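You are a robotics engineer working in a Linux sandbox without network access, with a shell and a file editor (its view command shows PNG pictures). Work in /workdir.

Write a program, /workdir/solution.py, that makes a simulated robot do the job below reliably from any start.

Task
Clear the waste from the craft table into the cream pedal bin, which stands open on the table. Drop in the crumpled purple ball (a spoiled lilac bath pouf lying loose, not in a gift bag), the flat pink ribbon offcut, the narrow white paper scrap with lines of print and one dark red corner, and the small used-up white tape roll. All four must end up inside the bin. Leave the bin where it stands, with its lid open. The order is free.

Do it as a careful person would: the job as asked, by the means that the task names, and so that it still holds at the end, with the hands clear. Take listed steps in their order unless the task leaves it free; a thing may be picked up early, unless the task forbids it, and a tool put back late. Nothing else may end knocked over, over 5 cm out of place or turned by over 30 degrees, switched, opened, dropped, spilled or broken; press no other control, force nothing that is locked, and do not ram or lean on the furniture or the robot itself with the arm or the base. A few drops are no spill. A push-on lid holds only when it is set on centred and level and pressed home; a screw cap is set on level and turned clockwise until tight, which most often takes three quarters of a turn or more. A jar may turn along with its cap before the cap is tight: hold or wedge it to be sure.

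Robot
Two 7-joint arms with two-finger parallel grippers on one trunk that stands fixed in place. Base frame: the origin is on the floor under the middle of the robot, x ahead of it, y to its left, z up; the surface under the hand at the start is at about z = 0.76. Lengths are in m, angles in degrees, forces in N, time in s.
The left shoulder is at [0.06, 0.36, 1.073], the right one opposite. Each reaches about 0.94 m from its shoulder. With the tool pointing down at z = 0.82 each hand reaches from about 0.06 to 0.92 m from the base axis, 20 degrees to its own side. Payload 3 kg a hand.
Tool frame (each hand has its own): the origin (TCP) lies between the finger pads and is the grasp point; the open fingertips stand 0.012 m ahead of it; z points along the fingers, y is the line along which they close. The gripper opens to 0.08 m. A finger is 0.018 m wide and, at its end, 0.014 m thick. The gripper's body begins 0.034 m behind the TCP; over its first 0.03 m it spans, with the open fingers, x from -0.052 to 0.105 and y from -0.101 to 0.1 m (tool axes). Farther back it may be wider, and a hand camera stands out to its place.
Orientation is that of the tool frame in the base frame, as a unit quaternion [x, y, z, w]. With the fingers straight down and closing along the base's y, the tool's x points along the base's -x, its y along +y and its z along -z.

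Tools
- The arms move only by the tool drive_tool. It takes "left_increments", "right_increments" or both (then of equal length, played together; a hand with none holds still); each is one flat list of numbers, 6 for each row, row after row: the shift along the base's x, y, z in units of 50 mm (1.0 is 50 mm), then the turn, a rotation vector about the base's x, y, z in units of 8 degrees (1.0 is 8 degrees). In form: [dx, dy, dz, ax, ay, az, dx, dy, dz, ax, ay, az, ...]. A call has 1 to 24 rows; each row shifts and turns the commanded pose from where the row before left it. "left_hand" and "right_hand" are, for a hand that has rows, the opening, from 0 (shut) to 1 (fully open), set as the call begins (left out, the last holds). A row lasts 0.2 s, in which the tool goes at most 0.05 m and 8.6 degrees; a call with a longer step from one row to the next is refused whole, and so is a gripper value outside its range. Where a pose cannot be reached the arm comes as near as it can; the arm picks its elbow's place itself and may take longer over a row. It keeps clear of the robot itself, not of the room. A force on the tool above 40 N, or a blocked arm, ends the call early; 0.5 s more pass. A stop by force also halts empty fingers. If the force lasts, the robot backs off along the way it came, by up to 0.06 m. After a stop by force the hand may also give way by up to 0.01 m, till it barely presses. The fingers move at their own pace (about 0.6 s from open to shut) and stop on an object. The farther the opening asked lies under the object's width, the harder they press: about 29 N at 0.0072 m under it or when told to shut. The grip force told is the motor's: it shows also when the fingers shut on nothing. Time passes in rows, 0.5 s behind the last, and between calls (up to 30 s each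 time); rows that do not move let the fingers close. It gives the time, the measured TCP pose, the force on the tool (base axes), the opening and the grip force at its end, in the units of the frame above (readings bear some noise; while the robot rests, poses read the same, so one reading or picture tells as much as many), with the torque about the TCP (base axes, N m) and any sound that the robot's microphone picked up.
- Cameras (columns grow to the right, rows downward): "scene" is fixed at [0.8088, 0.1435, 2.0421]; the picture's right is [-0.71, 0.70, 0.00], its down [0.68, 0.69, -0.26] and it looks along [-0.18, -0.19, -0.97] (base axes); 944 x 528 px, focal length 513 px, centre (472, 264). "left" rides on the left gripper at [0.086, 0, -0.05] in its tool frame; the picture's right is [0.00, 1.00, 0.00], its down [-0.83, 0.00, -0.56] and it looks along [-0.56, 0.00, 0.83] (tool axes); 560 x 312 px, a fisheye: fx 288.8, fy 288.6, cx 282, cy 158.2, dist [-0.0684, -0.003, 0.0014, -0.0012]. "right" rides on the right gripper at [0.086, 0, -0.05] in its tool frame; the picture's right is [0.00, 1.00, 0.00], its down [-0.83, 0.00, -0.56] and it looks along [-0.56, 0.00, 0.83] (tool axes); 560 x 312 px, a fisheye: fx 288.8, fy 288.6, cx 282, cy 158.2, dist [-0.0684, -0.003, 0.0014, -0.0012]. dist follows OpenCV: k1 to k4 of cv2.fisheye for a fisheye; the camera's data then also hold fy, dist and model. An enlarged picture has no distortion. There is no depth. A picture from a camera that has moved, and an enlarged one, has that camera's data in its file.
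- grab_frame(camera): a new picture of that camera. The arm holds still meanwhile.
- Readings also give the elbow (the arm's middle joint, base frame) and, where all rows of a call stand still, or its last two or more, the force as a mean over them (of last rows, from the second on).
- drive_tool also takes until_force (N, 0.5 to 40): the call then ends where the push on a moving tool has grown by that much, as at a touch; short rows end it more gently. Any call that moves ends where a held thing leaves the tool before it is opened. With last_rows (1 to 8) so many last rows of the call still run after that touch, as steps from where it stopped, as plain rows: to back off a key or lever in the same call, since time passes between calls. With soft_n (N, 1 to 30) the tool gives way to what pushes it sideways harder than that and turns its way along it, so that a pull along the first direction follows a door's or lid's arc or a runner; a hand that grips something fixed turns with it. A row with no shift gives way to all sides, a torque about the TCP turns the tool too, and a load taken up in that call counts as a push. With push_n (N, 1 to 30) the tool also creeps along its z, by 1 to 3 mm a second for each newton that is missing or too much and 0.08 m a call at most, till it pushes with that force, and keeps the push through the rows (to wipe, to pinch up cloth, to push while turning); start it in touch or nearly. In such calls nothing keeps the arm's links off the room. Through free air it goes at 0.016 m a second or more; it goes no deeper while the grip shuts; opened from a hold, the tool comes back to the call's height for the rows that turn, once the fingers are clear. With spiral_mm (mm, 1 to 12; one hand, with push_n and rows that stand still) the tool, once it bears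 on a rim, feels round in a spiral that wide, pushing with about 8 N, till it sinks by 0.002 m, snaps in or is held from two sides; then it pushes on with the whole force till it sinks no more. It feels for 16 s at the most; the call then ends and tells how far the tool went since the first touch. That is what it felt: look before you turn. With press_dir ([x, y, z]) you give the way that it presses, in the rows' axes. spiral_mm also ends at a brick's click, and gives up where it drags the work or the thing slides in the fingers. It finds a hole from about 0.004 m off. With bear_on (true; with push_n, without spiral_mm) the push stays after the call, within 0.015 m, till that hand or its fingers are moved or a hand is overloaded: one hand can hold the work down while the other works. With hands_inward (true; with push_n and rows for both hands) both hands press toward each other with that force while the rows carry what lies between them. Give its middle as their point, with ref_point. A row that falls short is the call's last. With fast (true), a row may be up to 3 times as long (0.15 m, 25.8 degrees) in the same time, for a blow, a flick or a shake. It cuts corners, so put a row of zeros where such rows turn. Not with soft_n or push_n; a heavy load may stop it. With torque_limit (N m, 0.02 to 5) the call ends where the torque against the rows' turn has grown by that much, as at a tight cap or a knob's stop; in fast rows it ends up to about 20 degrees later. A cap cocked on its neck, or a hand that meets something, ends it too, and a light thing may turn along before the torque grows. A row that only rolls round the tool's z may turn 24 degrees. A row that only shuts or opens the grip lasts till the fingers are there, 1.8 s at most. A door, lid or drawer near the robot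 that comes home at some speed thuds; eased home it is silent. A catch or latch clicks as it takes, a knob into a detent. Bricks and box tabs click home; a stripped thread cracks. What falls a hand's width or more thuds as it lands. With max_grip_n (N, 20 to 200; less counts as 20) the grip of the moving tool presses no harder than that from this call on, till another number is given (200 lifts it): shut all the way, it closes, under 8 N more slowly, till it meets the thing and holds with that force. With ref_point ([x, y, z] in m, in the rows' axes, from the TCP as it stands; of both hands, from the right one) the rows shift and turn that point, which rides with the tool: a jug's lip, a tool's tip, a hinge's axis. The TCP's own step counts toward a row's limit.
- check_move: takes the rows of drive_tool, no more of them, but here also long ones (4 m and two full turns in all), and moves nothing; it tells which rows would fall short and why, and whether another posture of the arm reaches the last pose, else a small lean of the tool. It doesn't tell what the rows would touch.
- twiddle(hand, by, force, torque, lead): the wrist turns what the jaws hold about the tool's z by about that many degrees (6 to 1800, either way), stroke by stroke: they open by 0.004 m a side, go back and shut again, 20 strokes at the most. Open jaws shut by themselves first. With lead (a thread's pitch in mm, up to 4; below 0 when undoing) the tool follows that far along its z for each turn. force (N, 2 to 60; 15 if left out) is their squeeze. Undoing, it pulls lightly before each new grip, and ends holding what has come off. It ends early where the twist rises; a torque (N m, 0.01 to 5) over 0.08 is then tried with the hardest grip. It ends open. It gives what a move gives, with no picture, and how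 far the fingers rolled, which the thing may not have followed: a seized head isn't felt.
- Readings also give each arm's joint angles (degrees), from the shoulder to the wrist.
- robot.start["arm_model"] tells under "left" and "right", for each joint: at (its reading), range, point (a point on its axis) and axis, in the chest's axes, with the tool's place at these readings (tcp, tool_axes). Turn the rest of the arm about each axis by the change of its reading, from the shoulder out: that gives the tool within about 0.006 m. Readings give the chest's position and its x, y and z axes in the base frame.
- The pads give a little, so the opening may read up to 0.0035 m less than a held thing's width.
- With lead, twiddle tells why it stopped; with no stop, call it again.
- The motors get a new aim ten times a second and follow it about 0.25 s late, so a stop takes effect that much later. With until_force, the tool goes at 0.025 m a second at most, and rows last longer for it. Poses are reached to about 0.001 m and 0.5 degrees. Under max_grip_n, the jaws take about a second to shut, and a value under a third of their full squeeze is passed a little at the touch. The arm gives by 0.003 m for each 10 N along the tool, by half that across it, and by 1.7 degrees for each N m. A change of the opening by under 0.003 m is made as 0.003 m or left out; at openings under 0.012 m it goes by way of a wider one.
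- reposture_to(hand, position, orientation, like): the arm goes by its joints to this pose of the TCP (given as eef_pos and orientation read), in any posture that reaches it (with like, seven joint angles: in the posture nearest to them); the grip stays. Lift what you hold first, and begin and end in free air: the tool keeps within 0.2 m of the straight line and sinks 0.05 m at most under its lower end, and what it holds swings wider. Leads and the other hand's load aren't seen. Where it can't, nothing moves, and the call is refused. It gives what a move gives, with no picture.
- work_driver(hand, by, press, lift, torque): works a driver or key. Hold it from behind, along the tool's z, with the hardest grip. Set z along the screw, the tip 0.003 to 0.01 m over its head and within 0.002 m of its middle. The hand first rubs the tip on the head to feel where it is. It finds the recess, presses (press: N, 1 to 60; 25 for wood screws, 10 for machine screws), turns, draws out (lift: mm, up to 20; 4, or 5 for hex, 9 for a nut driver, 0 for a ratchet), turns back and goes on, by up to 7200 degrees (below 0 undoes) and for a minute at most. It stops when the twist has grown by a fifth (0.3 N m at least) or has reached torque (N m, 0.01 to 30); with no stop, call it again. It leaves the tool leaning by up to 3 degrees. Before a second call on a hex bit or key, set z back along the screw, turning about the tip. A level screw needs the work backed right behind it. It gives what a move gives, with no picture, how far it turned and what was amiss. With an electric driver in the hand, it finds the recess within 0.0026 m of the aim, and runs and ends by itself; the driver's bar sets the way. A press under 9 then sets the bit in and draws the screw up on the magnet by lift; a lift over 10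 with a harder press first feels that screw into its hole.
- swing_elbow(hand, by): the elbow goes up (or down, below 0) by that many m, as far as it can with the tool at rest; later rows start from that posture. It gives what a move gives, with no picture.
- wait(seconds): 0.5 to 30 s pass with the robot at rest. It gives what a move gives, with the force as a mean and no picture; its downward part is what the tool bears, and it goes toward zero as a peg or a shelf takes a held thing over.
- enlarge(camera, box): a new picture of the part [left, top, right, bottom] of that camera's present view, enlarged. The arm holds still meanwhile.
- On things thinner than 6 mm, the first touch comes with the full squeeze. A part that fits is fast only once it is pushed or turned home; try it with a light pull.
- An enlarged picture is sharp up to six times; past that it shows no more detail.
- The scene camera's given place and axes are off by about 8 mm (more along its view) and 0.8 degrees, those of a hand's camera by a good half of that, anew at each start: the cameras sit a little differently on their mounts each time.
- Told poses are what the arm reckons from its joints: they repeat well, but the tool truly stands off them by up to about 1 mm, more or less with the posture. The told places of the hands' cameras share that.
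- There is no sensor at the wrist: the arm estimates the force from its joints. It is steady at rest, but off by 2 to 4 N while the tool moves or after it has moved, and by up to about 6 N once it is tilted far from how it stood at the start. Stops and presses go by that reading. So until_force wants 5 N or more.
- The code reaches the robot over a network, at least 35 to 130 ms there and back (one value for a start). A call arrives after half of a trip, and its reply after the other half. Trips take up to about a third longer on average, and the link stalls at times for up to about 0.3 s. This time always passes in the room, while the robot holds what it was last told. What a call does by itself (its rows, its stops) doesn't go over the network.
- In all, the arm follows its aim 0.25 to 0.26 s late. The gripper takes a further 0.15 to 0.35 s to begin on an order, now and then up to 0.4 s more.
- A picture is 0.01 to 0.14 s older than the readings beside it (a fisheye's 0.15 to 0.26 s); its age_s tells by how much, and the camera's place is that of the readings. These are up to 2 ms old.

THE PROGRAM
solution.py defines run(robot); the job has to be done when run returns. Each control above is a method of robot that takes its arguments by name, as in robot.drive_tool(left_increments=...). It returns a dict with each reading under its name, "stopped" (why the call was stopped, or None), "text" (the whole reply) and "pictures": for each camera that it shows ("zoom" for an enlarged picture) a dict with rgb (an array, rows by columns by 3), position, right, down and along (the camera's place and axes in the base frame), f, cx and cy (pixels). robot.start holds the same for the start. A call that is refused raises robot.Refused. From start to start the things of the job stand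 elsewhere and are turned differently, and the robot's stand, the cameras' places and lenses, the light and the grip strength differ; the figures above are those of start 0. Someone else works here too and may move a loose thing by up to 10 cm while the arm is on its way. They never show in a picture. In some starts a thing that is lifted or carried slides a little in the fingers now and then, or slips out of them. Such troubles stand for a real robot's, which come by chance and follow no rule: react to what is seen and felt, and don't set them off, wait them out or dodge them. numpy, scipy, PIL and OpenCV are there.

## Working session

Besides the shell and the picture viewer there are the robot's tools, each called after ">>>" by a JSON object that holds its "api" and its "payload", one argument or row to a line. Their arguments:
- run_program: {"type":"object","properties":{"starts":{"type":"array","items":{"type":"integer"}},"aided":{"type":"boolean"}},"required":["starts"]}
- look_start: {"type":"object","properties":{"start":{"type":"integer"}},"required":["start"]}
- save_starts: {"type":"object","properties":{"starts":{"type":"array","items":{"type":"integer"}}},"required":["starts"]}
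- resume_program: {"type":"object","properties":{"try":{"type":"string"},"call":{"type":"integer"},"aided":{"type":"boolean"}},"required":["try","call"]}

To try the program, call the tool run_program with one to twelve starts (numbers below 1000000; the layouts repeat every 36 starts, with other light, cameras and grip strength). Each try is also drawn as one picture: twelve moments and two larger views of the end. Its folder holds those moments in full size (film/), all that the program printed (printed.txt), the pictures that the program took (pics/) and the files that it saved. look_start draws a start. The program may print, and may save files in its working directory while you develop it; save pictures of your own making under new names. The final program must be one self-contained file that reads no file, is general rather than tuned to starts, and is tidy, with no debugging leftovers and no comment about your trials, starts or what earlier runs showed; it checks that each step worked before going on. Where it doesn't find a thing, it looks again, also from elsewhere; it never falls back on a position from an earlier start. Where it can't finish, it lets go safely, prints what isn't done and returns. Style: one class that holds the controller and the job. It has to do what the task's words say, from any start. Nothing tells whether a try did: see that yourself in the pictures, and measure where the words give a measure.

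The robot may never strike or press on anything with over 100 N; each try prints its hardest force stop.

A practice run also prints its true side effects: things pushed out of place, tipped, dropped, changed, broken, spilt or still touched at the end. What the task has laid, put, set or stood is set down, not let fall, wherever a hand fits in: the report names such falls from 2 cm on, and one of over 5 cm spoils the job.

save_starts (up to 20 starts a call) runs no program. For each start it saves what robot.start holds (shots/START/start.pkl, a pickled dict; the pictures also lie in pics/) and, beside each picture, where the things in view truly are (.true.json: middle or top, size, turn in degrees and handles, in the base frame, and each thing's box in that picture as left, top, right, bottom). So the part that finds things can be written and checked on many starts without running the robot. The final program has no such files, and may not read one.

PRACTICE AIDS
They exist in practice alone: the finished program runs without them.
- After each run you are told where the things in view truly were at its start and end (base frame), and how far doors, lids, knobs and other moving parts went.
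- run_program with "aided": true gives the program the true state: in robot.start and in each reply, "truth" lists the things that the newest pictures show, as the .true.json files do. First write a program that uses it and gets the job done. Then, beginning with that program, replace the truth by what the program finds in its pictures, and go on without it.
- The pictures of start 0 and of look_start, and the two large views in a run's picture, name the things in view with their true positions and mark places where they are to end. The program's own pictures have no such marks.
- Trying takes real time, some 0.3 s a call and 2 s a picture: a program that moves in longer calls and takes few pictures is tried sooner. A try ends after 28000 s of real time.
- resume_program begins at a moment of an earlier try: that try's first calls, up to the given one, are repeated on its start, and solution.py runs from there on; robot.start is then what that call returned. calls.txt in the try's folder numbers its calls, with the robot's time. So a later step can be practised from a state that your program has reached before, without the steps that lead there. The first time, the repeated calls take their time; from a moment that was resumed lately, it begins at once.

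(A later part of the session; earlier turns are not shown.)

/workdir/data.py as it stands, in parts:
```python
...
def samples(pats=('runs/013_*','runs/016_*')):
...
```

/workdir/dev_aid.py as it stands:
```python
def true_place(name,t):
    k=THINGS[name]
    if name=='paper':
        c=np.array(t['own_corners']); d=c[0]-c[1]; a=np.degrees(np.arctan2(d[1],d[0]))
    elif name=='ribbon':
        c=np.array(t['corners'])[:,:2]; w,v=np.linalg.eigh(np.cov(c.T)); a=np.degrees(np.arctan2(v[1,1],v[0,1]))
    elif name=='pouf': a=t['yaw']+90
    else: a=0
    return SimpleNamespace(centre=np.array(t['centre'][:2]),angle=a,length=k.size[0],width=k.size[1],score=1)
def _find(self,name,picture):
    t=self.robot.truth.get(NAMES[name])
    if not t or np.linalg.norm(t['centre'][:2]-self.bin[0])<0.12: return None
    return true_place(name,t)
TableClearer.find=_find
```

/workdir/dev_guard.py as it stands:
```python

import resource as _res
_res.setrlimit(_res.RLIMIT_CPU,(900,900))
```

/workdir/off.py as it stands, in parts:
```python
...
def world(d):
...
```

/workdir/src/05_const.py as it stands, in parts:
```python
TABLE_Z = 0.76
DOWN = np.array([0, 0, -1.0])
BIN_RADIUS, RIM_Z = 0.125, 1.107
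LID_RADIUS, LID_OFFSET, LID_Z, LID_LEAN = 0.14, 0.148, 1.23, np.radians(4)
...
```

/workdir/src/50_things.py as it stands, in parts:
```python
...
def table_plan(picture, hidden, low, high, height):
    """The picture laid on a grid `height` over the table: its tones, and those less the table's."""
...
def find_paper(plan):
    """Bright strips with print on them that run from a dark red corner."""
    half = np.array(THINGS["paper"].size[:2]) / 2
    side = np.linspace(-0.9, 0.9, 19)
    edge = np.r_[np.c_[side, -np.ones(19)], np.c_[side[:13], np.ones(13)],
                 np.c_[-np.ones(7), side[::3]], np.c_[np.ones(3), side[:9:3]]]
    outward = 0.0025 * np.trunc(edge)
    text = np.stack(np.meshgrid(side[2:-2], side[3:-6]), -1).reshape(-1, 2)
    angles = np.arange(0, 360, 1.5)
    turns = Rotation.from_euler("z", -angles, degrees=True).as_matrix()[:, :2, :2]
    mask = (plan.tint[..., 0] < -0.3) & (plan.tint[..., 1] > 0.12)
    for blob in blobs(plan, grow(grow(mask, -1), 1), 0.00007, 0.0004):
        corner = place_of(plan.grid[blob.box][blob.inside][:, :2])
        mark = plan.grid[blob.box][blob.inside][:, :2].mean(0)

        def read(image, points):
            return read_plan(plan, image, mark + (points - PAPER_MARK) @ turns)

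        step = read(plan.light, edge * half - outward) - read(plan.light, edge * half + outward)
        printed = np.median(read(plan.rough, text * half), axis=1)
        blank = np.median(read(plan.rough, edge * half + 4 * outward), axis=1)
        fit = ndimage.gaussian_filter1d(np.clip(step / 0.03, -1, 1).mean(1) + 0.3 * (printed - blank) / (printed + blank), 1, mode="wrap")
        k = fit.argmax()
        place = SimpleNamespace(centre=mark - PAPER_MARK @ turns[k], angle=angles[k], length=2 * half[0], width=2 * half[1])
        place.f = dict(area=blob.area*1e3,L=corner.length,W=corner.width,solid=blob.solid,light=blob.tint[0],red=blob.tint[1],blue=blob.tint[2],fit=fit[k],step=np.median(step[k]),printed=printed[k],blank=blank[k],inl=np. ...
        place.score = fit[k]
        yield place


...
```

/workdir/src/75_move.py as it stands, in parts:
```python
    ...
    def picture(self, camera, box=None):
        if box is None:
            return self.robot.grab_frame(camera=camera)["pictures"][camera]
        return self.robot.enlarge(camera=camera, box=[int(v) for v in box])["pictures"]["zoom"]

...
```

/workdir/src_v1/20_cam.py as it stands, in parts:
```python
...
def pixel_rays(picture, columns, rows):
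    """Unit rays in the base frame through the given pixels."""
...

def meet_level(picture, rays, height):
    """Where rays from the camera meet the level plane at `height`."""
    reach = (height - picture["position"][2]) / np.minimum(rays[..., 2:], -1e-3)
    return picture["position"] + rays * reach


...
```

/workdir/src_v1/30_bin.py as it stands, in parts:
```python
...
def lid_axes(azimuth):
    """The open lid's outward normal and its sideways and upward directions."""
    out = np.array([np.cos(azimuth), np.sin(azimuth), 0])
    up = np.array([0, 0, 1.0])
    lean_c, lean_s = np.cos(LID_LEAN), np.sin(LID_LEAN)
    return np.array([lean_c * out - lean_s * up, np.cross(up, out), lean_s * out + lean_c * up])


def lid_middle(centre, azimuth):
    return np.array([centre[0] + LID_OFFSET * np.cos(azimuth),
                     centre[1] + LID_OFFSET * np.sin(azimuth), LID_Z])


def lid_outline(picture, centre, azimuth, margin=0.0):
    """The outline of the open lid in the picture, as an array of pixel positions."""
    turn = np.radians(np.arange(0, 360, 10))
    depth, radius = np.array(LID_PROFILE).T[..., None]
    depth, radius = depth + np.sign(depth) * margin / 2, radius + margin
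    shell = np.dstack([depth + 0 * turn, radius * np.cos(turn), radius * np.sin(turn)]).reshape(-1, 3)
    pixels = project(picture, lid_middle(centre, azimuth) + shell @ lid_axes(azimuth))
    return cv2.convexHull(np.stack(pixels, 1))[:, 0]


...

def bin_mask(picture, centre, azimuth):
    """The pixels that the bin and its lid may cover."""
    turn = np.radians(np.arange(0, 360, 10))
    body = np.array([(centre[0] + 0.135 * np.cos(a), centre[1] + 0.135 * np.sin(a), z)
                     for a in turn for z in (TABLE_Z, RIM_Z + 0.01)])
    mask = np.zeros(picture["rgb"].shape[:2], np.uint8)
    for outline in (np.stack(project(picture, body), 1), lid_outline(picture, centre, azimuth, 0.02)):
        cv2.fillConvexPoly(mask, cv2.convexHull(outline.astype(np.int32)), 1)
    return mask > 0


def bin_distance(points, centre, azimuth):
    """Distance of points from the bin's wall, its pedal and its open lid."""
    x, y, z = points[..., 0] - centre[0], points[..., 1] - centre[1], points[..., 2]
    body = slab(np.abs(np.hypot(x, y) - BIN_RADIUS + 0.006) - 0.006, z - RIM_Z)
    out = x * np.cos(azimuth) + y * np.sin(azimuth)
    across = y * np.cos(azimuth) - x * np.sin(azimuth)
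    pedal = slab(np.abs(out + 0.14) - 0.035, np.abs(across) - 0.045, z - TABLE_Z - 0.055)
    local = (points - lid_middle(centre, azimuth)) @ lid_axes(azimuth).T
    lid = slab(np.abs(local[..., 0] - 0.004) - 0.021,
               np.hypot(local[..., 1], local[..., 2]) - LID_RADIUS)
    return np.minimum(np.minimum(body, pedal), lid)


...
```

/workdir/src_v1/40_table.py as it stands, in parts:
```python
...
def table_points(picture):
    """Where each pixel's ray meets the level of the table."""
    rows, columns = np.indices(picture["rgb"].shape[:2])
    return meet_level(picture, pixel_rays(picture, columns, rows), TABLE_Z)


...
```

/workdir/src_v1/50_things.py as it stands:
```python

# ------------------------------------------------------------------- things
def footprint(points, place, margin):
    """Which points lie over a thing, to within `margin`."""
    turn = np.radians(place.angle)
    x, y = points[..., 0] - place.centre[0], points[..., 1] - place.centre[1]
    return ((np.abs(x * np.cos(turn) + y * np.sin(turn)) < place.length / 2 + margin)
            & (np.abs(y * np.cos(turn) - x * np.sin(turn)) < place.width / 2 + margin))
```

```bash
cd /workdir && cat src/10_kin.py src/70_plan.py; cat data.py t14.py t15.py ev.sh util.py
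```

```text
# ---------------------------------------------------------------- arm model
# The right arm in modified DH form; the left arm is its mirror image in y.
HANDS = ("right", "left")
MIRROR = {"right": np.array([1.0, 1, 1]), "left": np.array([1.0, -1, 1])}
SHOULDER = np.array([0.06, -0.36, 1.073])
LINK_A = [0, 0, 0, 0.0825, -0.0825, 0, 0.088]
LINK_D = [0, 0, 0.316, 0, 0.384, 0, 0]
LINK_TWIST = np.radians([0, -90, 90, 90, -90, 90, 90])
WRIST_TO_TCP = 0.207
JOINT_SIGN = np.array([1, 1, 1, -1, 1, -1, 1])
JOINT_ZERO = np.array([0, 0, 0, 0, 0, 180, 0])
JOINT_LOW = np.array([-150.0, -90, -150, 31, -150, -20, -199])
JOINT_HIGH = np.array([150.0, 90, 150, 160, 150, 168, 109])
JOINT_LEVER = np.array([0.6, 0.6, 0.4, 0.45, 0.2, 0.25, 0.12]) * np.pi / 180   # m per degree
CAMERA_PLACE = np.array([0.086, 0, -0.05])
CAMERA_AXES = np.array([[0, -0.827, -0.5623], [1, 0, 0], [0, -0.5623, 0.827]])

# Spheres that cover an arm: link (7 is the tool), x, y, z, radius.
SPHERES = np.array(
    [(1, 0, 0, 0.03, 0.06), (1, 0, 0, 0.08, 0.06), (1, 0, -0.07, 0.03, 0.06),
     (1, 0, -0.12, 0, 0.06), (1, 0, -0.17, 0, 0.06), (2, 0, 0, -0.1, 0.06),
     (2, 0.02, 0.02, -0.055, 0.06), (2, 0.08, 0.06, 0, 0.055), (2, 0.08, 0.02, 0, 0.055),
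     (3, 0, 0, 0.02, 0.055), (3, 0, 0, 0.06, 0.055), (3, -0.045, 0.04, 0.03, 0.058),
     (3, -0.08, 0.095, 0, 0.06), (3, -0.08, 0.06, 0, 0.055), (4, 0, 0, -0.22, 0.06),
     (4, 0, 0.03, -0.18, 0.052), (4, 0, 0.068, -0.14, 0.04), (4, 0, 0.082, -0.1, 0.038),
     (4, 0, 0.088, -0.06, 0.04), (4, 0, 0.05, 0, 0.055), (4, 0, 0.08, 0, 0.052),
     (5, 0, 0, 0.005, 0.055), (5, 0.045, 0.02, 0, 0.052), (5, 0.088, 0.04, 0, 0.048),
     (5, 0.088, -0.01, 0, 0.048), (7, 0, 0, -0.165, 0.047), (7, 0, 0, -0.13, 0.047),
     (7, -0.035, -0.035, -0.125, 0.03), (7, -0.056, -0.056, -0.122, 0.024),
     (7, 0.005, 0.085, -0.112, 0.026), (7, 0.09, 0, -0.064, 0.025), (7, 0.055, 0, -0.07, 0.016)]
    + [(7, 0, y, -0.088, 0.031) for y in np.linspace(-0.072, 0.072, 5)]
    + [(7, 0, y, -0.058, 0.025) for y in np.linspace(-0.078, 0.078, 7)]
    + [(7, 0, y, -0.046, 0.015) for y in (-0.088, 0.088)]
    + [(7, -0.042, y, z, 0.013) for y in (-0.008, 0.008) for z in (-0.054, -0.074)]
    + [(7, 0, y, -0.022, 0.014) for y in (-0.052, 0, 0.052)]
    + [(7, 0, y, 0.002, 0.012) for y in (-0.046, 0, 0.046)]
    + [(7, 0, 0, 0.012, 0.05)])
RADII = SPHERES[:, 4]
FOREARM = 14
FINGERS = slice(-7, -1)
LOAD = -1


def link_frames(joints):
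    """Axes (n, 8, 3, 3) and origins (n, 8, 3) of the right arm's links and tool."""
    q = np.radians(np.atleast_2d(joints) * JOINT_SIGN + JOINT_ZERO)
    axes, origins = np.empty((len(q), 8, 3, 3)), np.empty((len(q), 8, 3))
    x, y, z = (np.tile(e, (len(q), 1)) for e in np.eye(3))
    p = np.tile(SHOULDER, (len(q), 1))
    for i in range(7):
        c, s = np.cos(LINK_TWIST[i]), np.sin(LINK_TWIST[i])
        y, z = c * y + s * z, c * z - s * y
        p = p + LINK_A[i] * x + LINK_D[i] * z
        c, s = np.cos(q[:, i, None]), np.sin(q[:, i, None])
        x, y = c * x + s * y, c * y - s * x
        axes[:, i], origins[:, i] = np.stack([x, y, z], 2), p
    axes[:, 7], origins[:, 7] = np.stack([-x, -y, z], 2), p + WRIST_TO_TCP * z
    return axes, origins


def tool_pose(hand, joints):
    axes, origins = link_frames(joints)
    mirror = MIRROR[hand]
    return origins[:, 7] * mirror, axes[:, 7] * mirror[:, None] * mirror


def sphere_centres(hand, joints):
    axes, origins = link_frames(joints)
    parts = [origins[:, k, None] + SPHERES[SPHERES[:, 0] == k, 1:4] @ axes[:, k].transpose(0, 2, 1)
             for k in (1, 2, 3, 4, 5, 7)]
    return np.concatenate(parts, 1) * MIRROR[hand]


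def solve_joints(hand, positions, tool_axes, seeds, steps=30):
    """Damped least squares for many tool poses at once: the joints, and which got there."""
    mirror = MIRROR[hand]
    positions, tool_axes = positions * mirror, tool_axes * mirror[:, None] * mirror
    joints = np.clip(seeds, JOINT_LOW, JOINT_HIGH)
    for step in range(steps + 1):
        axes, origins = link_frames(joints)
        turn = tool_axes @ axes[:, 7].transpose(0, 2, 1)
        sine = (turn - turn.transpose(0, 2, 1))[:, [2, 0, 1], [1, 2, 0]] / 2
        size = np.linalg.norm(sine, axis=1) + 1e-12
        angle = np.arctan2(size, (np.trace(turn, axis1=1, axis2=2) - 1) / 2)
        error = np.hstack([positions - origins[:, 7], 0.25 * sine * (angle / size)[:, None]])
        if step == steps:
            return joints, np.linalg.norm(error, axis=1) < 0.001
        pivots = axes[:, :7, :, 2] * JOINT_SIGN[:, None]
        jacobian = np.concatenate([np.cross(pivots, origins[:, 7:] - origins[:, :7]),
                                   0.25 * pivots], 2)
        jacobian[(joints <= JOINT_LOW) | (joints >= JOINT_HIGH)] *= 0.3
        normal = jacobian.transpose(0, 2, 1) @ jacobian + 2e-4 * np.eye(6)
        change = np.degrees(jacobian @ np.linalg.solve(normal, error[..., None]))[..., 0]
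        change /= np.maximum(1, np.abs(change).max(1, keepdims=True) / 25)
        joints = np.clip(joints + change, JOINT_LOW, JOINT_HIGH)


def posture_seeds(hand, positions, tool_axes, swings):
    """First guesses for solve_joints, with the elbow swung sideways by `swings` degrees."""
    mirror = MIRROR[hand]
    wrist = (positions - WRIST_TO_TCP * tool_axes[:, :, 2]) * mirror - SHOULDER
    heading = np.degrees(np.arctan2(wrist[:, 1], wrist[:, 0]))
    yaw = np.degrees(np.arctan2(-tool_axes[:, 0, 1] * mirror[1], tool_axes[:, 1, 1]))
    seeds = np.tile([0.0, 30, 0, 85, 0, 70, 0], (len(positions), 1))
    seeds[:, 0] = heading + swings
    seeds[:, 2] = -1.3 * swings
    seeds[:, 4] = 0.6 * swings
    seeds[:, 6] = (heading - yaw + 225) % 360 - 225
    return seeds


def downward_axes(yaw, lean, roll):
    """Tool axes with the fingers down and the camera looking toward `yaw`.

    `lean` swings the fingers that way about their closing line, `roll` swings them sideways.
    """
    turn = Rotation.from_euler("ZYX", np.stack([yaw, -lean, roll], -1), degrees=True)
    return turn.as_matrix() @ np.diag([-1.0, 1, -1])


def joint_travel(a, b):
    return np.linalg.norm((a - b) * JOINT_LEVER, axis=-1)


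def cheapest(plans):
    return min(filter(None, plans), key=lambda plan: plan.cost, default=None)


def cheapest_chain(nodes, costs):
    """The nodes on the cheapest way from the first to the second, or None if there is none."""
    before = csgraph.dijkstra(costs, False, 0, return_predecessors=True)[1]
    chain = [1]
    while chain[0] > 0:
        chain.insert(0, before[chain[0]])
    return nodes[chain] if chain[0] == 0 else None


def slab(*excess):
    """Distance from a solid, given how far the points lie outside each of its faces."""
    return (np.sqrt(sum(np.maximum(e, 0) ** 2 for e in excess))
            + np.minimum(np.maximum.reduce(excess), 0))


def trunk_distance(hand, points):
    """Distance of points from the trunk with its shoulders and from the other, parked arm."""
    x, y, z = np.moveaxis(points * MIRROR[hand], -1, 0)
    return np.minimum(slab(x - 0.15, -0.46 - y, z - 1.16), slab(x - 0.15, -0.1 - y))


def posture_cost(joints):
    """Grows near the joints' limits, for a stretched elbow and for a twisted upper arm."""
    margin = np.minimum(joints - JOINT_LOW, JOINT_HIGH - joints)
    return ((np.maximum(20 - margin, 0) / 10) ** 2).sum(1) + (joints[:, 2] / 60) ** 2

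# ---------------------------------------------------------------------- job
class TableClearer:
    """Drives the two arms, one at a time, and does the job."""

    def __init__(self, robot):
        self.robot = robot
        self.readings = robot.start
        self.random = np.random.default_rng(1)
        self.heights = np.full(MAP.shape[:2], CLUTTER_HEIGHT, np.float32)
        self.field = self.table_front = self.bin = self.scene = self.scene_bare = None
        self.places = {}
        self.trail = {hand: [PARK] for hand in HANDS}

    # ---- planning
    def update_field(self, without=None):
        """Turns the height map into distances, leaving out the bin and the thing to be picked."""
        if without:
            self.heights[footprint(MAP, without, 0.012)] = 0
        heights = self.heights.copy()
        heights[MAP[..., 0] < self.table_front + 0.015] = 0
        heights[bin_distance(MAP + [0, 0, 0.01], *self.bin) < 0.035] = 0
        heights[np.linalg.norm(MAP[..., :2] - self.bin[0], axis=2) < BIN_RADIUS] = 0
        self.field = clutter_field(heights)

    def rooms(self, hand, joints, loaded=False):
        """The free distance round each of the arm's spheres, for each row of joints."""
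        centres = sphere_centres(hand, joints)
        room = np.minimum(bin_distance(centres, *self.bin) - 0.008, field_values(self.field, centres))
        room[:, :FINGERS.start] = np.minimum(room, centres[..., 2] - TABLE_Z + 0.01)[:, :FINGERS.start]
        room[:, FOREARM:] = np.minimum(room, trunk_distance(hand, centres))[:, FOREARM:]
        return (room - RADII)[:, :None if loaded else LOAD]

    def plan_pose(self, hand, target, yaw, leeway, anchor=FINGERTIPS, lean=0.0, penalty=None,
                  loaded=False, hover=0.0):
        """The cheapest clear posture that brings the tool's point `anchor` to `target`, or None.

        With `hover`, the posture is that from which the tool goes the last stretch, along `way`.
        """
        scale, limit = np.c_[leeway, (1.5, 1)]
        frame = Rotation.from_euler("z", yaw, degrees=True).as_matrix()
        offsets = self.random.uniform(-1, 1, (1500, 7)) * limit
        offsets[:, :3] *= self.random.random((1500, 1))
        flips, seeds = self.random.choice([0, 180], 1500), None
        for spread in (0.3, 0.3, 0.2, 0.1, 0.05, 0.02, 0):
            axes = downward_axes(yaw + flips + offsets[:, 3], lean + offsets[:, 4], offsets[:, 5])
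            positions = target + offsets[:, :3] @ frame.T - axes @ anchor
            ways = axes[..., 2] + np.abs(offsets[:, 6:]) * (DOWN - axes[..., 2])
            if seeds is None:
                seeds = posture_seeds(hand, positions, axes, self.random.uniform(-50, 50, 1500))
            joints, reached = solve_joints(hand, positions, axes, seeds, 20)
            above, reached_above = solve_joints(hand, positions - hover * ways, axes, joints,
                                                8 if hover else 0)
            room = np.array([self.rooms(hand, both, loaded).min(1) for both in (joints, above)])
            cost = (((offsets / scale) ** 2).sum(1)
                    + ((np.maximum(0.035 - room, 0) / 0.01) ** 2).sum(0)
                    + posture_cost(joints) + joint_travel(above, self.joints(hand))
                    + 1000 * ~(reached & reached_above))
            if penalty:
                cost += penalty(positions, axes)
            order = np.argsort(cost)
            if spread:
                parents = order[:20][np.arange(300) % 20]
                noise = spread * self.random.normal(size=(300, 14))
                noise[:20] = 0
                offsets = np.clip(offsets[parents] + noise[:, :7] * limit, -limit, limit)
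                flips, seeds = flips[parents], joints[parents] + 50 * noise[:, 7:]
        k = order[0]
        if cost[k] > 1000 or room[:, k].min() < 0.003:
            return None
        return SimpleNamespace(hand=hand, position=positions[k], axes=axes[k], way=ways[k],
                               joints=above[k], cost=cost[k], room=room[:, k], offsets=offsets[k])

    def posture_rates(self, hand, joints, ends, loaded):
        """What it costs to pass through each posture; infinite where there is too little room."""
        positions, axes = tool_pose(hand, joints)
        height = positions[:, 2] - TABLE_Z
        room = self.rooms(hand, joints, loaded)
        for end, cramped in zip(ends, 0.022 - self.rooms(hand, ends, loaded)):
            room += np.maximum(cramped - 0.1 * joint_travel(joints, end)[:, None], 0)
        room = room.min(1)
        rate = (1 + (np.maximum(0.06 - room, 0) / 0.015) ** 3 + 0.1 * posture_cost(joints)
                + 20 * np.maximum(axes[:, 2, 2] + 0.8, 0))
        if loaded:      # what slips out should not fall far, and land on open table
            beside_bin = np.linalg.norm(positions[:, :2] - self.bin[0], axis=1) > 0.08
            ground = np.minimum(field_values(self.field[..., 8], positions),
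                                positions[:, 0] - self.table_front)
            rate += beside_bin * 10 * height * (2 - np.clip(ground / 0.15, 0, 1))
        else:
            rate += 20 * np.maximum(0.22 - height, 0)
        return np.where((room > 0.016) & (height > 0.05), rate, np.inf)

    def leg_costs(self, hand, starts, goals, ends, loaded, spacing):
        """The cost of each straight move from joints to joints, tried every `spacing` metres."""
        lengths = joint_travel(starts, goals)
        counts = (lengths / spacing).astype(int) + 1
        legs = np.repeat(np.arange(len(counts)), counts)
        share = (np.arange(len(legs)) - (np.cumsum(counts) - counts)[legs] + 0.5) / counts[legs]
        joints = starts[legs] + share[:, None] * (goals - starts)[legs]
        rates = self.posture_rates(hand, joints, ends, loaded)
        return np.bincount(legs, rates) / counts * (lengths + 0.06)

    def stepping_stones(self, hand, bases):
        """A random posture near each of the given ones, with the tool mostly more upright."""
        positions, axes = tool_pose(hand, bases)
        size, rise = self.random.random((2, len(bases), 1))
        noise = size * self.random.normal(size=(len(bases), 13))
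        positions += 0.07 * noise[:, :3] - DOWN * size * rise * (1.55 - positions[:, 2:])
        turn = size * np.cross(axes[..., 2], DOWN) + noise[:, 3:6] * [0.25, 0.25, 0.6]
        turned = Rotation.from_rotvec(turn).as_matrix() @ axes
        return solve_joints(hand, positions, turned, bases + 20 * noise[:, 6:], 6)[0]

    def link(self, hand, nodes, pairs, loaded, spacing):
        """The matrix of the costs of the legs between the marked pairs of nodes; 0 for the rest."""
        first, second = np.nonzero(np.triu(pairs | pairs.T, 1))
        costs = np.zeros(pairs.shape)
        costs[first, second] = self.leg_costs(hand, nodes[first], nodes[second], nodes[:2],
                                              loaded, spacing)
        return costs

    def straighten(self, hand, chain, loaded):
        """Makes a chain of postures shorter and roomier, and checks it closely. None if it fails."""
        for spread in (10, 7, 4, 2):
            if chain is not None:
                legs = self.random.integers(len(chain) - 1, size=24)
                nearby = chain[legs] + self.random.random((24, 1)) * (chain[legs + 1] - chain[legs])
                nearby = np.clip(nearby + self.random.normal(0, spread, (24, 7)), JOINT_LOW, JOINT_HIGH)
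                nodes = np.vstack([chain[[0, -1]], chain[1:-1], nearby])
                pairs = np.ones((len(nodes), len(nodes)), bool)
                chain = cheapest_chain(nodes, self.link(hand, nodes, pairs, loaded, 0.004 * spread))
        return chain

    def plan_route(self, hand, start, goal, loaded=False):
        """The stops and the cost of a route that leads clear of everything to `goal`, or None.

        A roadmap of postures grows from both ends until it joins them.
        """
        nodes, costs = np.vstack([start, goal, *self.trail[hand][-25:]]), np.zeros((0, 0))
        for turn in range(20):
            apart = joint_travel(nodes[:, None], nodes)
            pairs = apart.argsort(1).argsort(1) < 12
            pairs[:len(costs)] = False
            costs = (np.pad(costs, (0, len(nodes) - len(costs)))
                     + self.link(hand, nodes, pairs, loaded, 0.025))
            if turn > 1:
                chain = self.straighten(hand, cheapest_chain(nodes, costs), loaded)
                if chain is not None:
                    legs = self.leg_costs(hand, chain[:-1], chain[1:], nodes[:2], loaded, 0.008)
                    return SimpleNamespace(stops=chain[1:], cost=legs.sum())
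            lonely = np.isfinite(csgraph.dijkstra(costs, False, [0, 1])) / (apart < 0.2).sum(1)
            sides = [nodes[self.random.choice(len(nodes), 300, p=side / side.sum())] for side in lonely]
            bases = np.vstack(sides)
            bases += self.random.random((600, 1)) ** 3 * (np.vstack(sides[::-1]) - bases)
            stones = self.stepping_stones(hand, bases)
            rates = self.posture_rates(hand, stones, nodes[:2], loaded) * self.random.random(600) ** 4
            nodes = np.vstack([nodes, *(half[np.argsort(rate)[:50]] for half, rate
                                        in zip(np.split(stones, 2), np.split(rates, 2)))])
        return None
# samples: pictures with the true place of each thing
from off import *
def samples(pats=('runs/013_*','runs/016_*')):
    for d in sorted(sum((glob.glob(p) for p in pats),[])):
        for p in tagged(d):
            p['run']=d[5:].replace('start',''); T={t['name']:t for t in p['truth'] or []}
            p['T']={n:T[v] for n,v in NAMES.items() if v in T and T[v]['centre'][2]<0.785 and T[v]['centre'][2]>0.7}
            p['kind']={'survey':'szoom' if p['zoom'] else 'wide','scene_tiles':'tile','look_down':'down','drop':'drop'}.get(p['who'])
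            if p['camera']=='scene' and not p['zoom']: p['kind']='scene'
            if p['who']=='approach': p['kind']='hover' if p['tool'][p['camera']][0][2]>0.835 else 'last'
            yield p
def crop(p,c,half=.08,cell=.001,z=TABLE_Z):
    G=level_grid(np.array(c[:2])-half,np.array(c[:2])+half-1e-6,cell,z); rgb,cov=plan_view(p,G); return rgb,cov,G
from data import *
import sys,pickle
from multiprocessing import Pool
def one(d):
    J=world(d); out=[]
    for p in samples((d,)):
        if p['kind'] not in('tile','szoom','down','hover','last'): continue
        hid=bin_mask(p,*J.bin); near=p['kind'] in('down','hover','last')
        for name,(f,h) in FINDERS.items():
            if near and p['name']!=name: continue
            t=p['T'].get(name)
            if near:
                if not t: continue
                low,high=np.array(t['centre'][:2])-.2,np.array(t['centre'][:2])+.2
            else:
                pts=table_points(p)[::8,::8,:2].reshape(-1,2); low=np.maximum(pts.min(0),(J.table_front,-1.1)); high=np.minimum(pts.max(0),(1.05,1.1))
                if (high-low).min()<.1: continue
            plan=table_plan(p,hid,low,high,h)
            C=list(f(plan)) if plan else []
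            vis=0
            if t:
                G=level_grid(np.array(t['centre'][:2])-.05,np.array(t['centre'][:2])+.05,.005,TABLE_Z); vis=(plan_view(p,G)[1]&(sample(p,hid.astype(np.uint8),G,False)==0)).mean()
            out.append(dict(run=p['run'],file=p['file'],kind=p['kind'],name=name,true=t and true_place(name,t),vis=vis,C=C,cam=p['position']))
    return out
if __name__=='__main__':
    t=time.time()
    with Pool(2) as P: R=sum(P.map(one,sorted(glob.glob('runs/013_*')+glob.glob('runs/016_*'))),[])
    pickle.dump(R,open('v/cands.pkl','wb')); print(len(R),time.time()-t)
import pickle,numpy as np,sys
np.set_printoptions(precision=3,suppress=True,linewidth=200)
R=pickle.load(open('v/cands.pkl','rb'))
for name in ('ribbon','pouf','paper','tape'):
    print('=====',name)
    for kinds in (('tile',),('szoom',),('down',),('hover','last')):
        T=[];miss=[];n=0
        for r in R:
            if r['name']!=name or r['kind'] not in kinds or not r['true'] or r['vis']<(.99 if kinds[0] in('tile','szoom') else .3): continue
            n+=1; c=[c for c in r['C'] if np.linalg.norm(c.centre-r['true'].centre)<.035]
            if c: T.append(max(c,key=lambda c:c.score).f)
            else: miss.append(r['run']+':'+r['file'].split('/')[-1][:3])
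        print(kinds,n,'miss',len(miss),miss[:6] if kinds[0]!='szoom' else '')
        print('   ',' '.join('%s %s'%(k,np.percentile([t[k] for t in T],[0,5,95,100])) for k in T[0]))
#!/bin/bash
# short event summary of runs
for d in "$@"; do echo -n "$(basename $d): "; awk '/^>> (approach|pick|drop)/{ if ($0 ~ /False/) printf "%s%s FAIL; ",$2,$3 } /REFUSED/{printf "refused@%s; ",$1} /left the tool/{printf "SLIP@%s %s %s %s %s; ",$1,$5,$6,$7,$8} /plan_pose None/{printf "nopose; "} /plan_route False/{printf "noroute; "} /room/{for(i=1;i<=NF;i++) if($i=="room" && $1!=">>" && $(i+1)<0.012) printf "room%s@%s; ",$(i+1),$1} /^cpu/{printf "cpu %d",$2}' $d/log.txt; echo; done
import json,glob,cv2,pickle,numpy as np,os,re
from m import mont
def loadpic(f):
    c=json.load(open(f[:-3]+'json'))
    c={k:(np.array(v) if isinstance(v,list) else v) for k,v in c.items()}
    c['rgb']=cv2.imread(f)[...,::-1].copy(); c['file']=f
    return c
def runpics(d): return [loadpic(f) for f in sorted(glob.glob(d+'/pics/*.png'))]
def truth(s):
    T={}
    for c in ['scene','left','right']:
        for t in json.load(open(f'shots/{s%36}/pics/000_{c}.true.json'))['things']: T.setdefault(t['name'],t)
    return T
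def start(s): return pickle.load(open(f'shots/{s}/start.pkl','rb'))
def lib():
    g={}
    exec(compile(''.join(open(f).read() for f in sorted(glob.glob('src/*.py'))),'lib','exec'),g)
    return g
def tagged(d):
    P=runpics(d)[3:]; M=json.load(open(d+'/meta.json')); assert len(P)==len(M),(d,len(P),len(M))
    for p,m in zip(P,M): p.update(m)
    return P
```

```bash
cd /workdir && cat off.py m.py; cat > t16.py <<'E'
from data import *
import dev_guard
want={'013_0':'078','013_10':'069','013_17':'081','013_33':'083','016_10':'122','016_27':'124'}
ims=[]
for run,num in want.items():
    d='runs/'+run.replace('_','_start'); J=world(d)
    for p in samples((d,)):
        if p['file'].split('/')[-1][:3]==num:
            hid=bin_mask(p,*J.bin); im=p['rgb'].copy(); im[hid]=im[hid]//2
            t=p['T']['pouf']; c=np.array(t['centre'][:2])
            plan=table_plan(p,hid,c-.2,c+.2,.014)
            ims.append(im)
            if plan is None: print(run,'noplan'); ims.append(im*0); continue
            rosy=plan.tint[...,1]+plan.tint[...,2]
            v=np.clip(rosy*800+128,0,255).astype(np.uint8); v=np.dstack([v,v,v]); v[~plan.seen]=(0,0,80)
            ims.append(v)
            print(run,p['kind'],hid.mean())
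W=Image=None
import PIL.Image as I
sheet=I.new('RGB',(1800,3*325))
for k in range(0,len(ims),2):
    x,y=(k//2%2)*900,(k//4)*325
    sheet.paste(I.fromarray(ims[k]),(x,y)); sheet.paste(I.fromarray(ims[k+1]),(x+565,y))
sheet.save('v/a.png')
E
timeout 500 python t16.py
```

```text
# offline planning harness
from util import *
import time
g=lib(); globals().update(g); np.set_printoptions(precision=3,suppress=True,linewidth=200)
exec(open('dev_aid.py').read().split('def _find')[0])
NAMES={'ribbon':'ribbon offcut','pouf':'packed bath pouf','paper':'paper scrap','tape':'tape roll'}
def world(d):
    s=int(d.split('start')[-1])
    l=[x for x in open(d+'/log.txt') if x.startswith('>> survey')][0]
    m=re.search(r'array\(\[(.*?)\]\), np.float64\((.*?)\)\), np.float64\((.*?)\)',l)
    J=TableClearer(SimpleNamespace(start={h+'_joint angles':PARK for h in HANDS}))
    J.bin=(np.array(m[1].split(','),float),np.radians(float(m[2]))); J.table_front=float(m[3]); J.heights=np.load(d+'/heights.npy')
    T=truth(s); J.places={n:true_place(n,T[v]) for n,v in NAMES.items() if v in T}; J.update_field()
    return J
import cv2,sys,numpy as np
def mont(ims,cols,out,w=None):
    H=max(i.shape[0] for i in ims);W=max(i.shape[1] for i in ims)
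    rows=(len(ims)+cols-1)//cols
    M=np.zeros((rows*H,cols*W,3),np.uint8)
    for k,i in enumerate(ims):
        if i.ndim==2: i=cv2.cvtColor(i,cv2.COLOR_GRAY2BGR)
        M[k//cols*H:k//cols*H+i.shape[0],k%cols*W:k%cols*W+i.shape[1]]=i
    if w: M=cv2.resize(M,(w,int(M.shape[0]*w/M.shape[1])),interpolation=cv2.INTER_AREA)
    cv2.imwrite(out,M)
if __name__=='__main__':
    mont([cv2.imread(f) for f in sys.argv[4:]],int(sys.argv[2]),sys.argv[1],int(sys.argv[3]) or None)
013_0 last 0.4830929487179487
013_10 hover 0.5736778846153846
013_17 last 0.4551510989010989
013_33 last 0.45633585164835166
016_10 hover 0.5770375457875457
016_27 hover 0.5265052655677656
```

View /workdir/v/a.png

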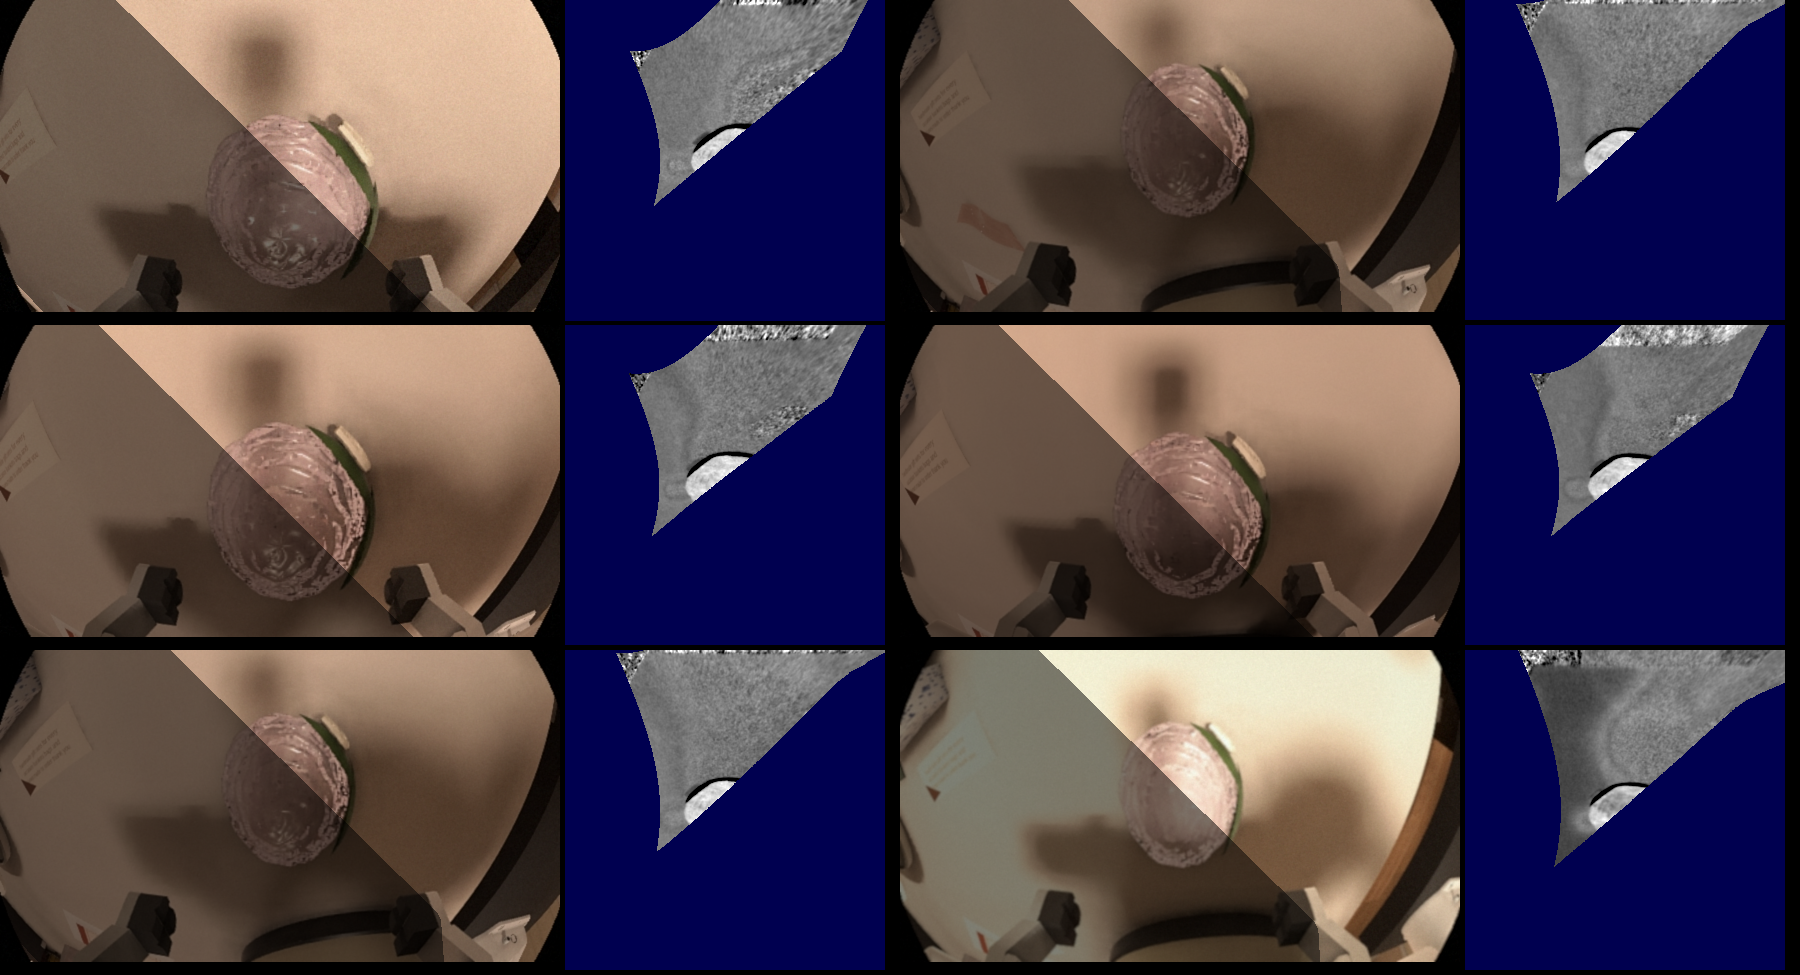

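```bash
cd /workdir && python - <<'E'
s=open('src/30_bin.py').read()
a=s.index('def bin_mask'); b=s.index('def bin_distance')
new='''def meets_drum(origin, rays, middle, axis, radius, half_length):
    """Which rays from `origin` pass through a cylinder."""
    start, rate = origin - middle, rays @ axis + 1e-9
    near, far = np.sort([(side * half_length - start @ axis) / rate for side in (-1, 1)], axis=0)
    start, rays = start - (start @ axis) * axis, rays - rate[..., None] * axis
    closest = np.clip(-(rays @ start) / ((rays ** 2).sum(-1) + 1e-12), np.maximum(near, 0), far)
    return (far > 0) & (np.linalg.norm(start + closest[..., None] * rays, axis=-1) < radius)


def bin_mask(picture, centre, azimuth):
    """The pixels that the bin and its lid may cover."""
    rays, half = all_rays(picture), (RIM_Z + 0.01 - TABLE_Z) / 2
    body = np.r_[centre, TABLE_Z + half], DOWN, BIN_RADIUS + 0.01, half
    lid = lid_middle(centre, azimuth), lid_axes(azimuth)[0], LID_RADIUS + 0.005, 0.025
    return meets_drum(picture["position"], rays, *body) | meets_drum(picture["position"], rays, *lid)


'''
s=s[:a].rstrip('\n')+'\n\n\n'+new+s[b:]
s=s.replace('def lid_outline(picture, centre, azimuth, margin=0.0):','def lid_outline(picture, centre, azimuth):').replace('    depth, radius = depth + np.sign(depth) * margin / 2, radius + margin\n','')
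open('src/30_bin.py','w').write(s)
s=open('src/20_cam.py').read()
s=s.replace('def meet_level(','''def all_rays(picture):
    rows, columns = np.indices(picture["rgb"].shape[:2])
    return pixel_rays(picture, columns, rows)


def meet_level(''')
open('src/20_cam.py','w').write(s)
s=open('src/40_table.py').read()
s=s.replace('''    rows, columns = np.indices(picture["rgb"].shape[:2])
    return meet_level(picture, pixel_rays(picture, columns, rows), TABLE_Z)''','''    return meet_level(picture, all_rays(picture), TABLE_Z)''')
open('src/40_table.py','w').write(s)
s=open('src/50_things.py').read()
s=s.replace('(printed + blank), 1','(printed + blank + 1e-6), 1')
open('src/50_things.py','w').write(s)
E
timeout 570 python t14.py && python t15.py
```

```text
3038 300.75537371635437
===== ribbon
('tile',) 27 miss 0 []
    area [2.884 2.942 3.425 3.61 ] L [0.083 0.084 0.089 0.092] W [0.046 0.046 0.051 0.051] solid [0.873 0.878 0.933 0.934] whole [1. 1. 1. 1.] light [-0.138 -0.137 -0.122 -0.121] red [0.075 0.076 0.089 0.101] blue [-0.034 -0.034 -0.017 -0.016] con [0.018 0.02  0.051 0.052] alone [0.993 0.997 1.    1.   ] leaf [0. 0. 0. 0.] rough [0.009 0.009 0.013 0.013]
('szoom',) 65 miss 0 
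    area [1.925 2.401 3.41  3.726] L [0.076 0.08  0.089 0.091] W [0.036 0.043 0.05  0.054] solid [0.635 0.786 0.947 0.958] whole [1. 1. 1. 1.] light [-0.152 -0.148 -0.107 -0.102] red [0.074 0.075 0.105 0.122] blue [-0.036 -0.035 -0.016 -0.015] con [0.012 0.014 0.031 0.037] alone [0.792 0.98  1.    1.   ] leaf [0. 0. 0. 0.] rough [0.003 0.004 0.008 0.009]
('down',) 25 miss 0 []
    area [2.662 2.895 3.303 3.414] L [0.083 0.084 0.088 0.089] W [0.045 0.046 0.05  0.051] solid [0.833 0.872 0.93  0.934] whole [1. 1. 1. 1.] light [-0.135 -0.134 -0.062 -0.045] red [0.073 0.075 0.089 0.095] blue [-0.034 -0.033 -0.014 -0.012] con [0.015 0.018 0.038 0.046] alone [0.991 0.998 1.    1.   ] leaf [0. 0. 0. 0.] rough [0.007 0.007 0.011 0.012]
('hover', 'last') 51 miss 0 []
    area [1.641 2.055 4.273 4.413] L [0.058 0.066 0.102 0.104] W [0.042 0.046 0.055 0.079] solid [0.797 0.882 0.938 0.944] whole [1. 1. 1. 1.] light [-0.417 -0.326 -0.017  0.046] red [0.07  0.086 0.173 0.184] blue [-0.066 -0.063 -0.014 -0.007] con [0.035 0.039 0.069 0.079] alone [0.85  0.879 1.    1.   ] leaf [0. 0. 0. 0.] rough [0.004 0.004 0.009 0.013]
===== pouf
('tile',) 25 miss 0 []
    area [4.034 4.562 5.294 5.346] L [0.093 0.094 0.097 0.1  ] W [0.063 0.068 0.075 0.075] solid [0.947 0.96  0.983 0.985] whole [1. 1. 1. 1.] light [-0.081 -0.074 -0.028 -0.027] red [0.027 0.027 0.046 0.058] blue [0.056 0.06  0.066 0.067] con [0.052 0.056 0.08  0.089] alone [0.741 0.795 0.95  0.969] leaf [ 12.   49.6 330.  348. ] rough [0.02  0.022 0.05  0.052]
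('szoom',) 67 miss 0 
    area [3.569 3.986 4.914 5.059] L [0.089 0.091 0.102 0.104] W [0.058 0.059 0.068 0.069] solid [0.894 0.94  0.979 0.984] whole [1. 1. 1. 1.] light [-0.066 -0.059 -0.002  0.007] red [0.022 0.024 0.044 0.067] blue [0.055 0.058 0.075 0.078] con [0.026 0.033 0.05  0.051] alone [0.449 0.54  0.857 0.882] leaf [  0.    6.6 197.  208. ] rough [0.005 0.006 0.016 0.028]
('down',) 24 miss 0 []
    area [4.649 4.654 5.067 5.12 ] L [0.09  0.091 0.095 0.095] W [0.068 0.068 0.072 0.073] solid [0.958 0.963 0.983 0.984] whole [1. 1. 1. 1.] light [-0.132 -0.115 -0.003  0.022] red [0.025 0.028 0.053 0.058] blue [0.051 0.058 0.069 0.07 ] con [0.06  0.062 0.072 0.073] alone [0.685 0.758 0.891 0.892] leaf [ 62.    85.15 217.85 228.  ] rough [0.013 0.014 0.029 0.037]
('hover', 'last') 44 miss 0 []
    area [4.271 4.383 6.094 6.173] L [0.094 0.095 0.114 0.116] W [0.065 0.067 0.078 0.08 ] solid [0.876 0.978 0.983 0.986] whole [1. 1. 1. 1.] light [-0.292 -0.244  0.123  0.157] red [0.007 0.009 0.071 0.168] blue [-0.004  0.036  0.072  0.079] con [0.046 0.06  0.078 0.081] alone [0.59  0.626 0.789 0.798] leaf [157.   190.05 468.55 487.  ] rough [0.018 0.019 0.06  0.083]
===== paper
('tile',) 49 miss 0 []
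    area [0.129 0.133 0.154 0.156] L [0.018 0.018 0.02  0.021] W [0.012 0.012 0.014 0.015] solid [0.873 0.882 0.91  0.917] light [-0.788 -0.741 -0.643 -0.619] red [0.171 0.173 0.267 0.293] blue [-0.114 -0.098 -0.055 -0.053] fit [0.476 0.672 1.193 1.195] step [0.043 0.05  0.072 0.088] printed [0.023 0.023 0.033 0.042] blank [0.002 0.002 0.02  0.04 ] inl [0.045 0.047 0.074 0.098]
('szoom',) 78 miss 20 
    area [0.072 0.074 0.114 0.128] L [0.012 0.013 0.017 0.02 ] W [0.009 0.009 0.012 0.012] solid [0.85  0.885 0.945 0.959] light [-0.807 -0.79  -0.605 -0.494] red [0.17  0.177 0.22  0.231] blue [-0.162 -0.156 -0.107 -0.097] fit [0.644 0.758 1.198 1.2  ] step [0.03  0.037 0.093 0.103] printed [0.006 0.008 0.022 0.024] blank [0.001 0.002 0.007 0.022] inl [0.029 0.039 0.1   0.111]
('down',) 30 miss 0 []
    area [0.096 0.112 0.14  0.141] L [0.015 0.016 0.019 0.019] W [0.011 0.012 0.013 0.013] solid [0.882 0.884 0.914 0.914] light [-0.749 -0.742 -0.625 -0.612] red [0.203 0.203 0.238 0.257] blue [-0.099 -0.097 -0.073 -0.071] fit [1.051 1.056 1.202 1.208] step [0.037 0.042 0.084 0.087] printed [0.012 0.017 0.029 0.03 ] blank [0.002 0.002 0.005 0.007] inl [0.047 0.053 0.172 0.182]
('hover', 'last') 38 miss 1 ['013_3:098']
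    area [0.085 0.092 0.179 0.199] L [0.015 0.015 0.022 0.023] W [0.011 0.011 0.016 0.016] solid [0.867 0.873 0.914 0.919] light [-0.818 -0.8   -0.421 -0.38 ] red [0.257 0.263 0.321 0.415] blue [-0.188 -0.161 -0.116 -0.113] fit [0.698 0.749 1.184 1.196] step [0.02  0.031 0.106 0.129] printed [0.006 0.01  0.028 0.031] blank [0.001 0.002 0.014 0.019] inl [0.016 0.036 0.407 0.418]
===== tape
('tile',) 27 miss 0 []
    inner [1. 1. 1. 1.] outer [0.644 0.921 1.    1.   ] depth [0.637 0.717 1.163 1.245] far [-0.133 -0.127 -0.028 -0.008] alone [0.833 0.897 1.    1.   ] light [-0.021 -0.005  0.122  0.171] red [-0.067 -0.056 -0.018 -0.018] blue [-0.015 -0.013  0.014  0.017]
('szoom',) 52 miss 0 
    inner [0.959 1.    1.    1.   ] outer [-0.189 -0.052  1.     1.   ] depth [0.281 0.354 0.863 0.985] far [-0.124 -0.09   0.076  0.102] alone [0.75  0.849 1.    1.   ] light [-0.161 -0.124  0.12   0.235] red [-0.054 -0.048 -0.011 -0.006] blue [-0.007 -0.003  0.033  0.039]
('down',) 22 miss 0 []
    inner [1. 1. 1. 1.] outer [0.872 0.905 1.    1.   ] depth [0.767 0.815 1.049 1.056] far [-0.107 -0.101  0.003  0.026] alone [0.861 0.892 1.    1.   ] light [-0.038 -0.03   0.152  0.163] red [-0.068 -0.053 -0.02  -0.019] blue [-0.007 -0.004  0.023  0.025]
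('hover', 'last') 56 miss 0 []
    inner [0.706 0.805 1.    1.   ] outer [-0.734 -0.62   1.     1.   ] depth [0.275 0.434 0.991 1.122] far [-0.194 -0.164  0.207  0.424] alone [0.611 0.688 0.979 1.   ] light [-0.528 -0.323  0.205  0.212] red [-0.127 -0.075  0.008  0.026] blue [-0.049 -0.035  0.016  0.043]
```

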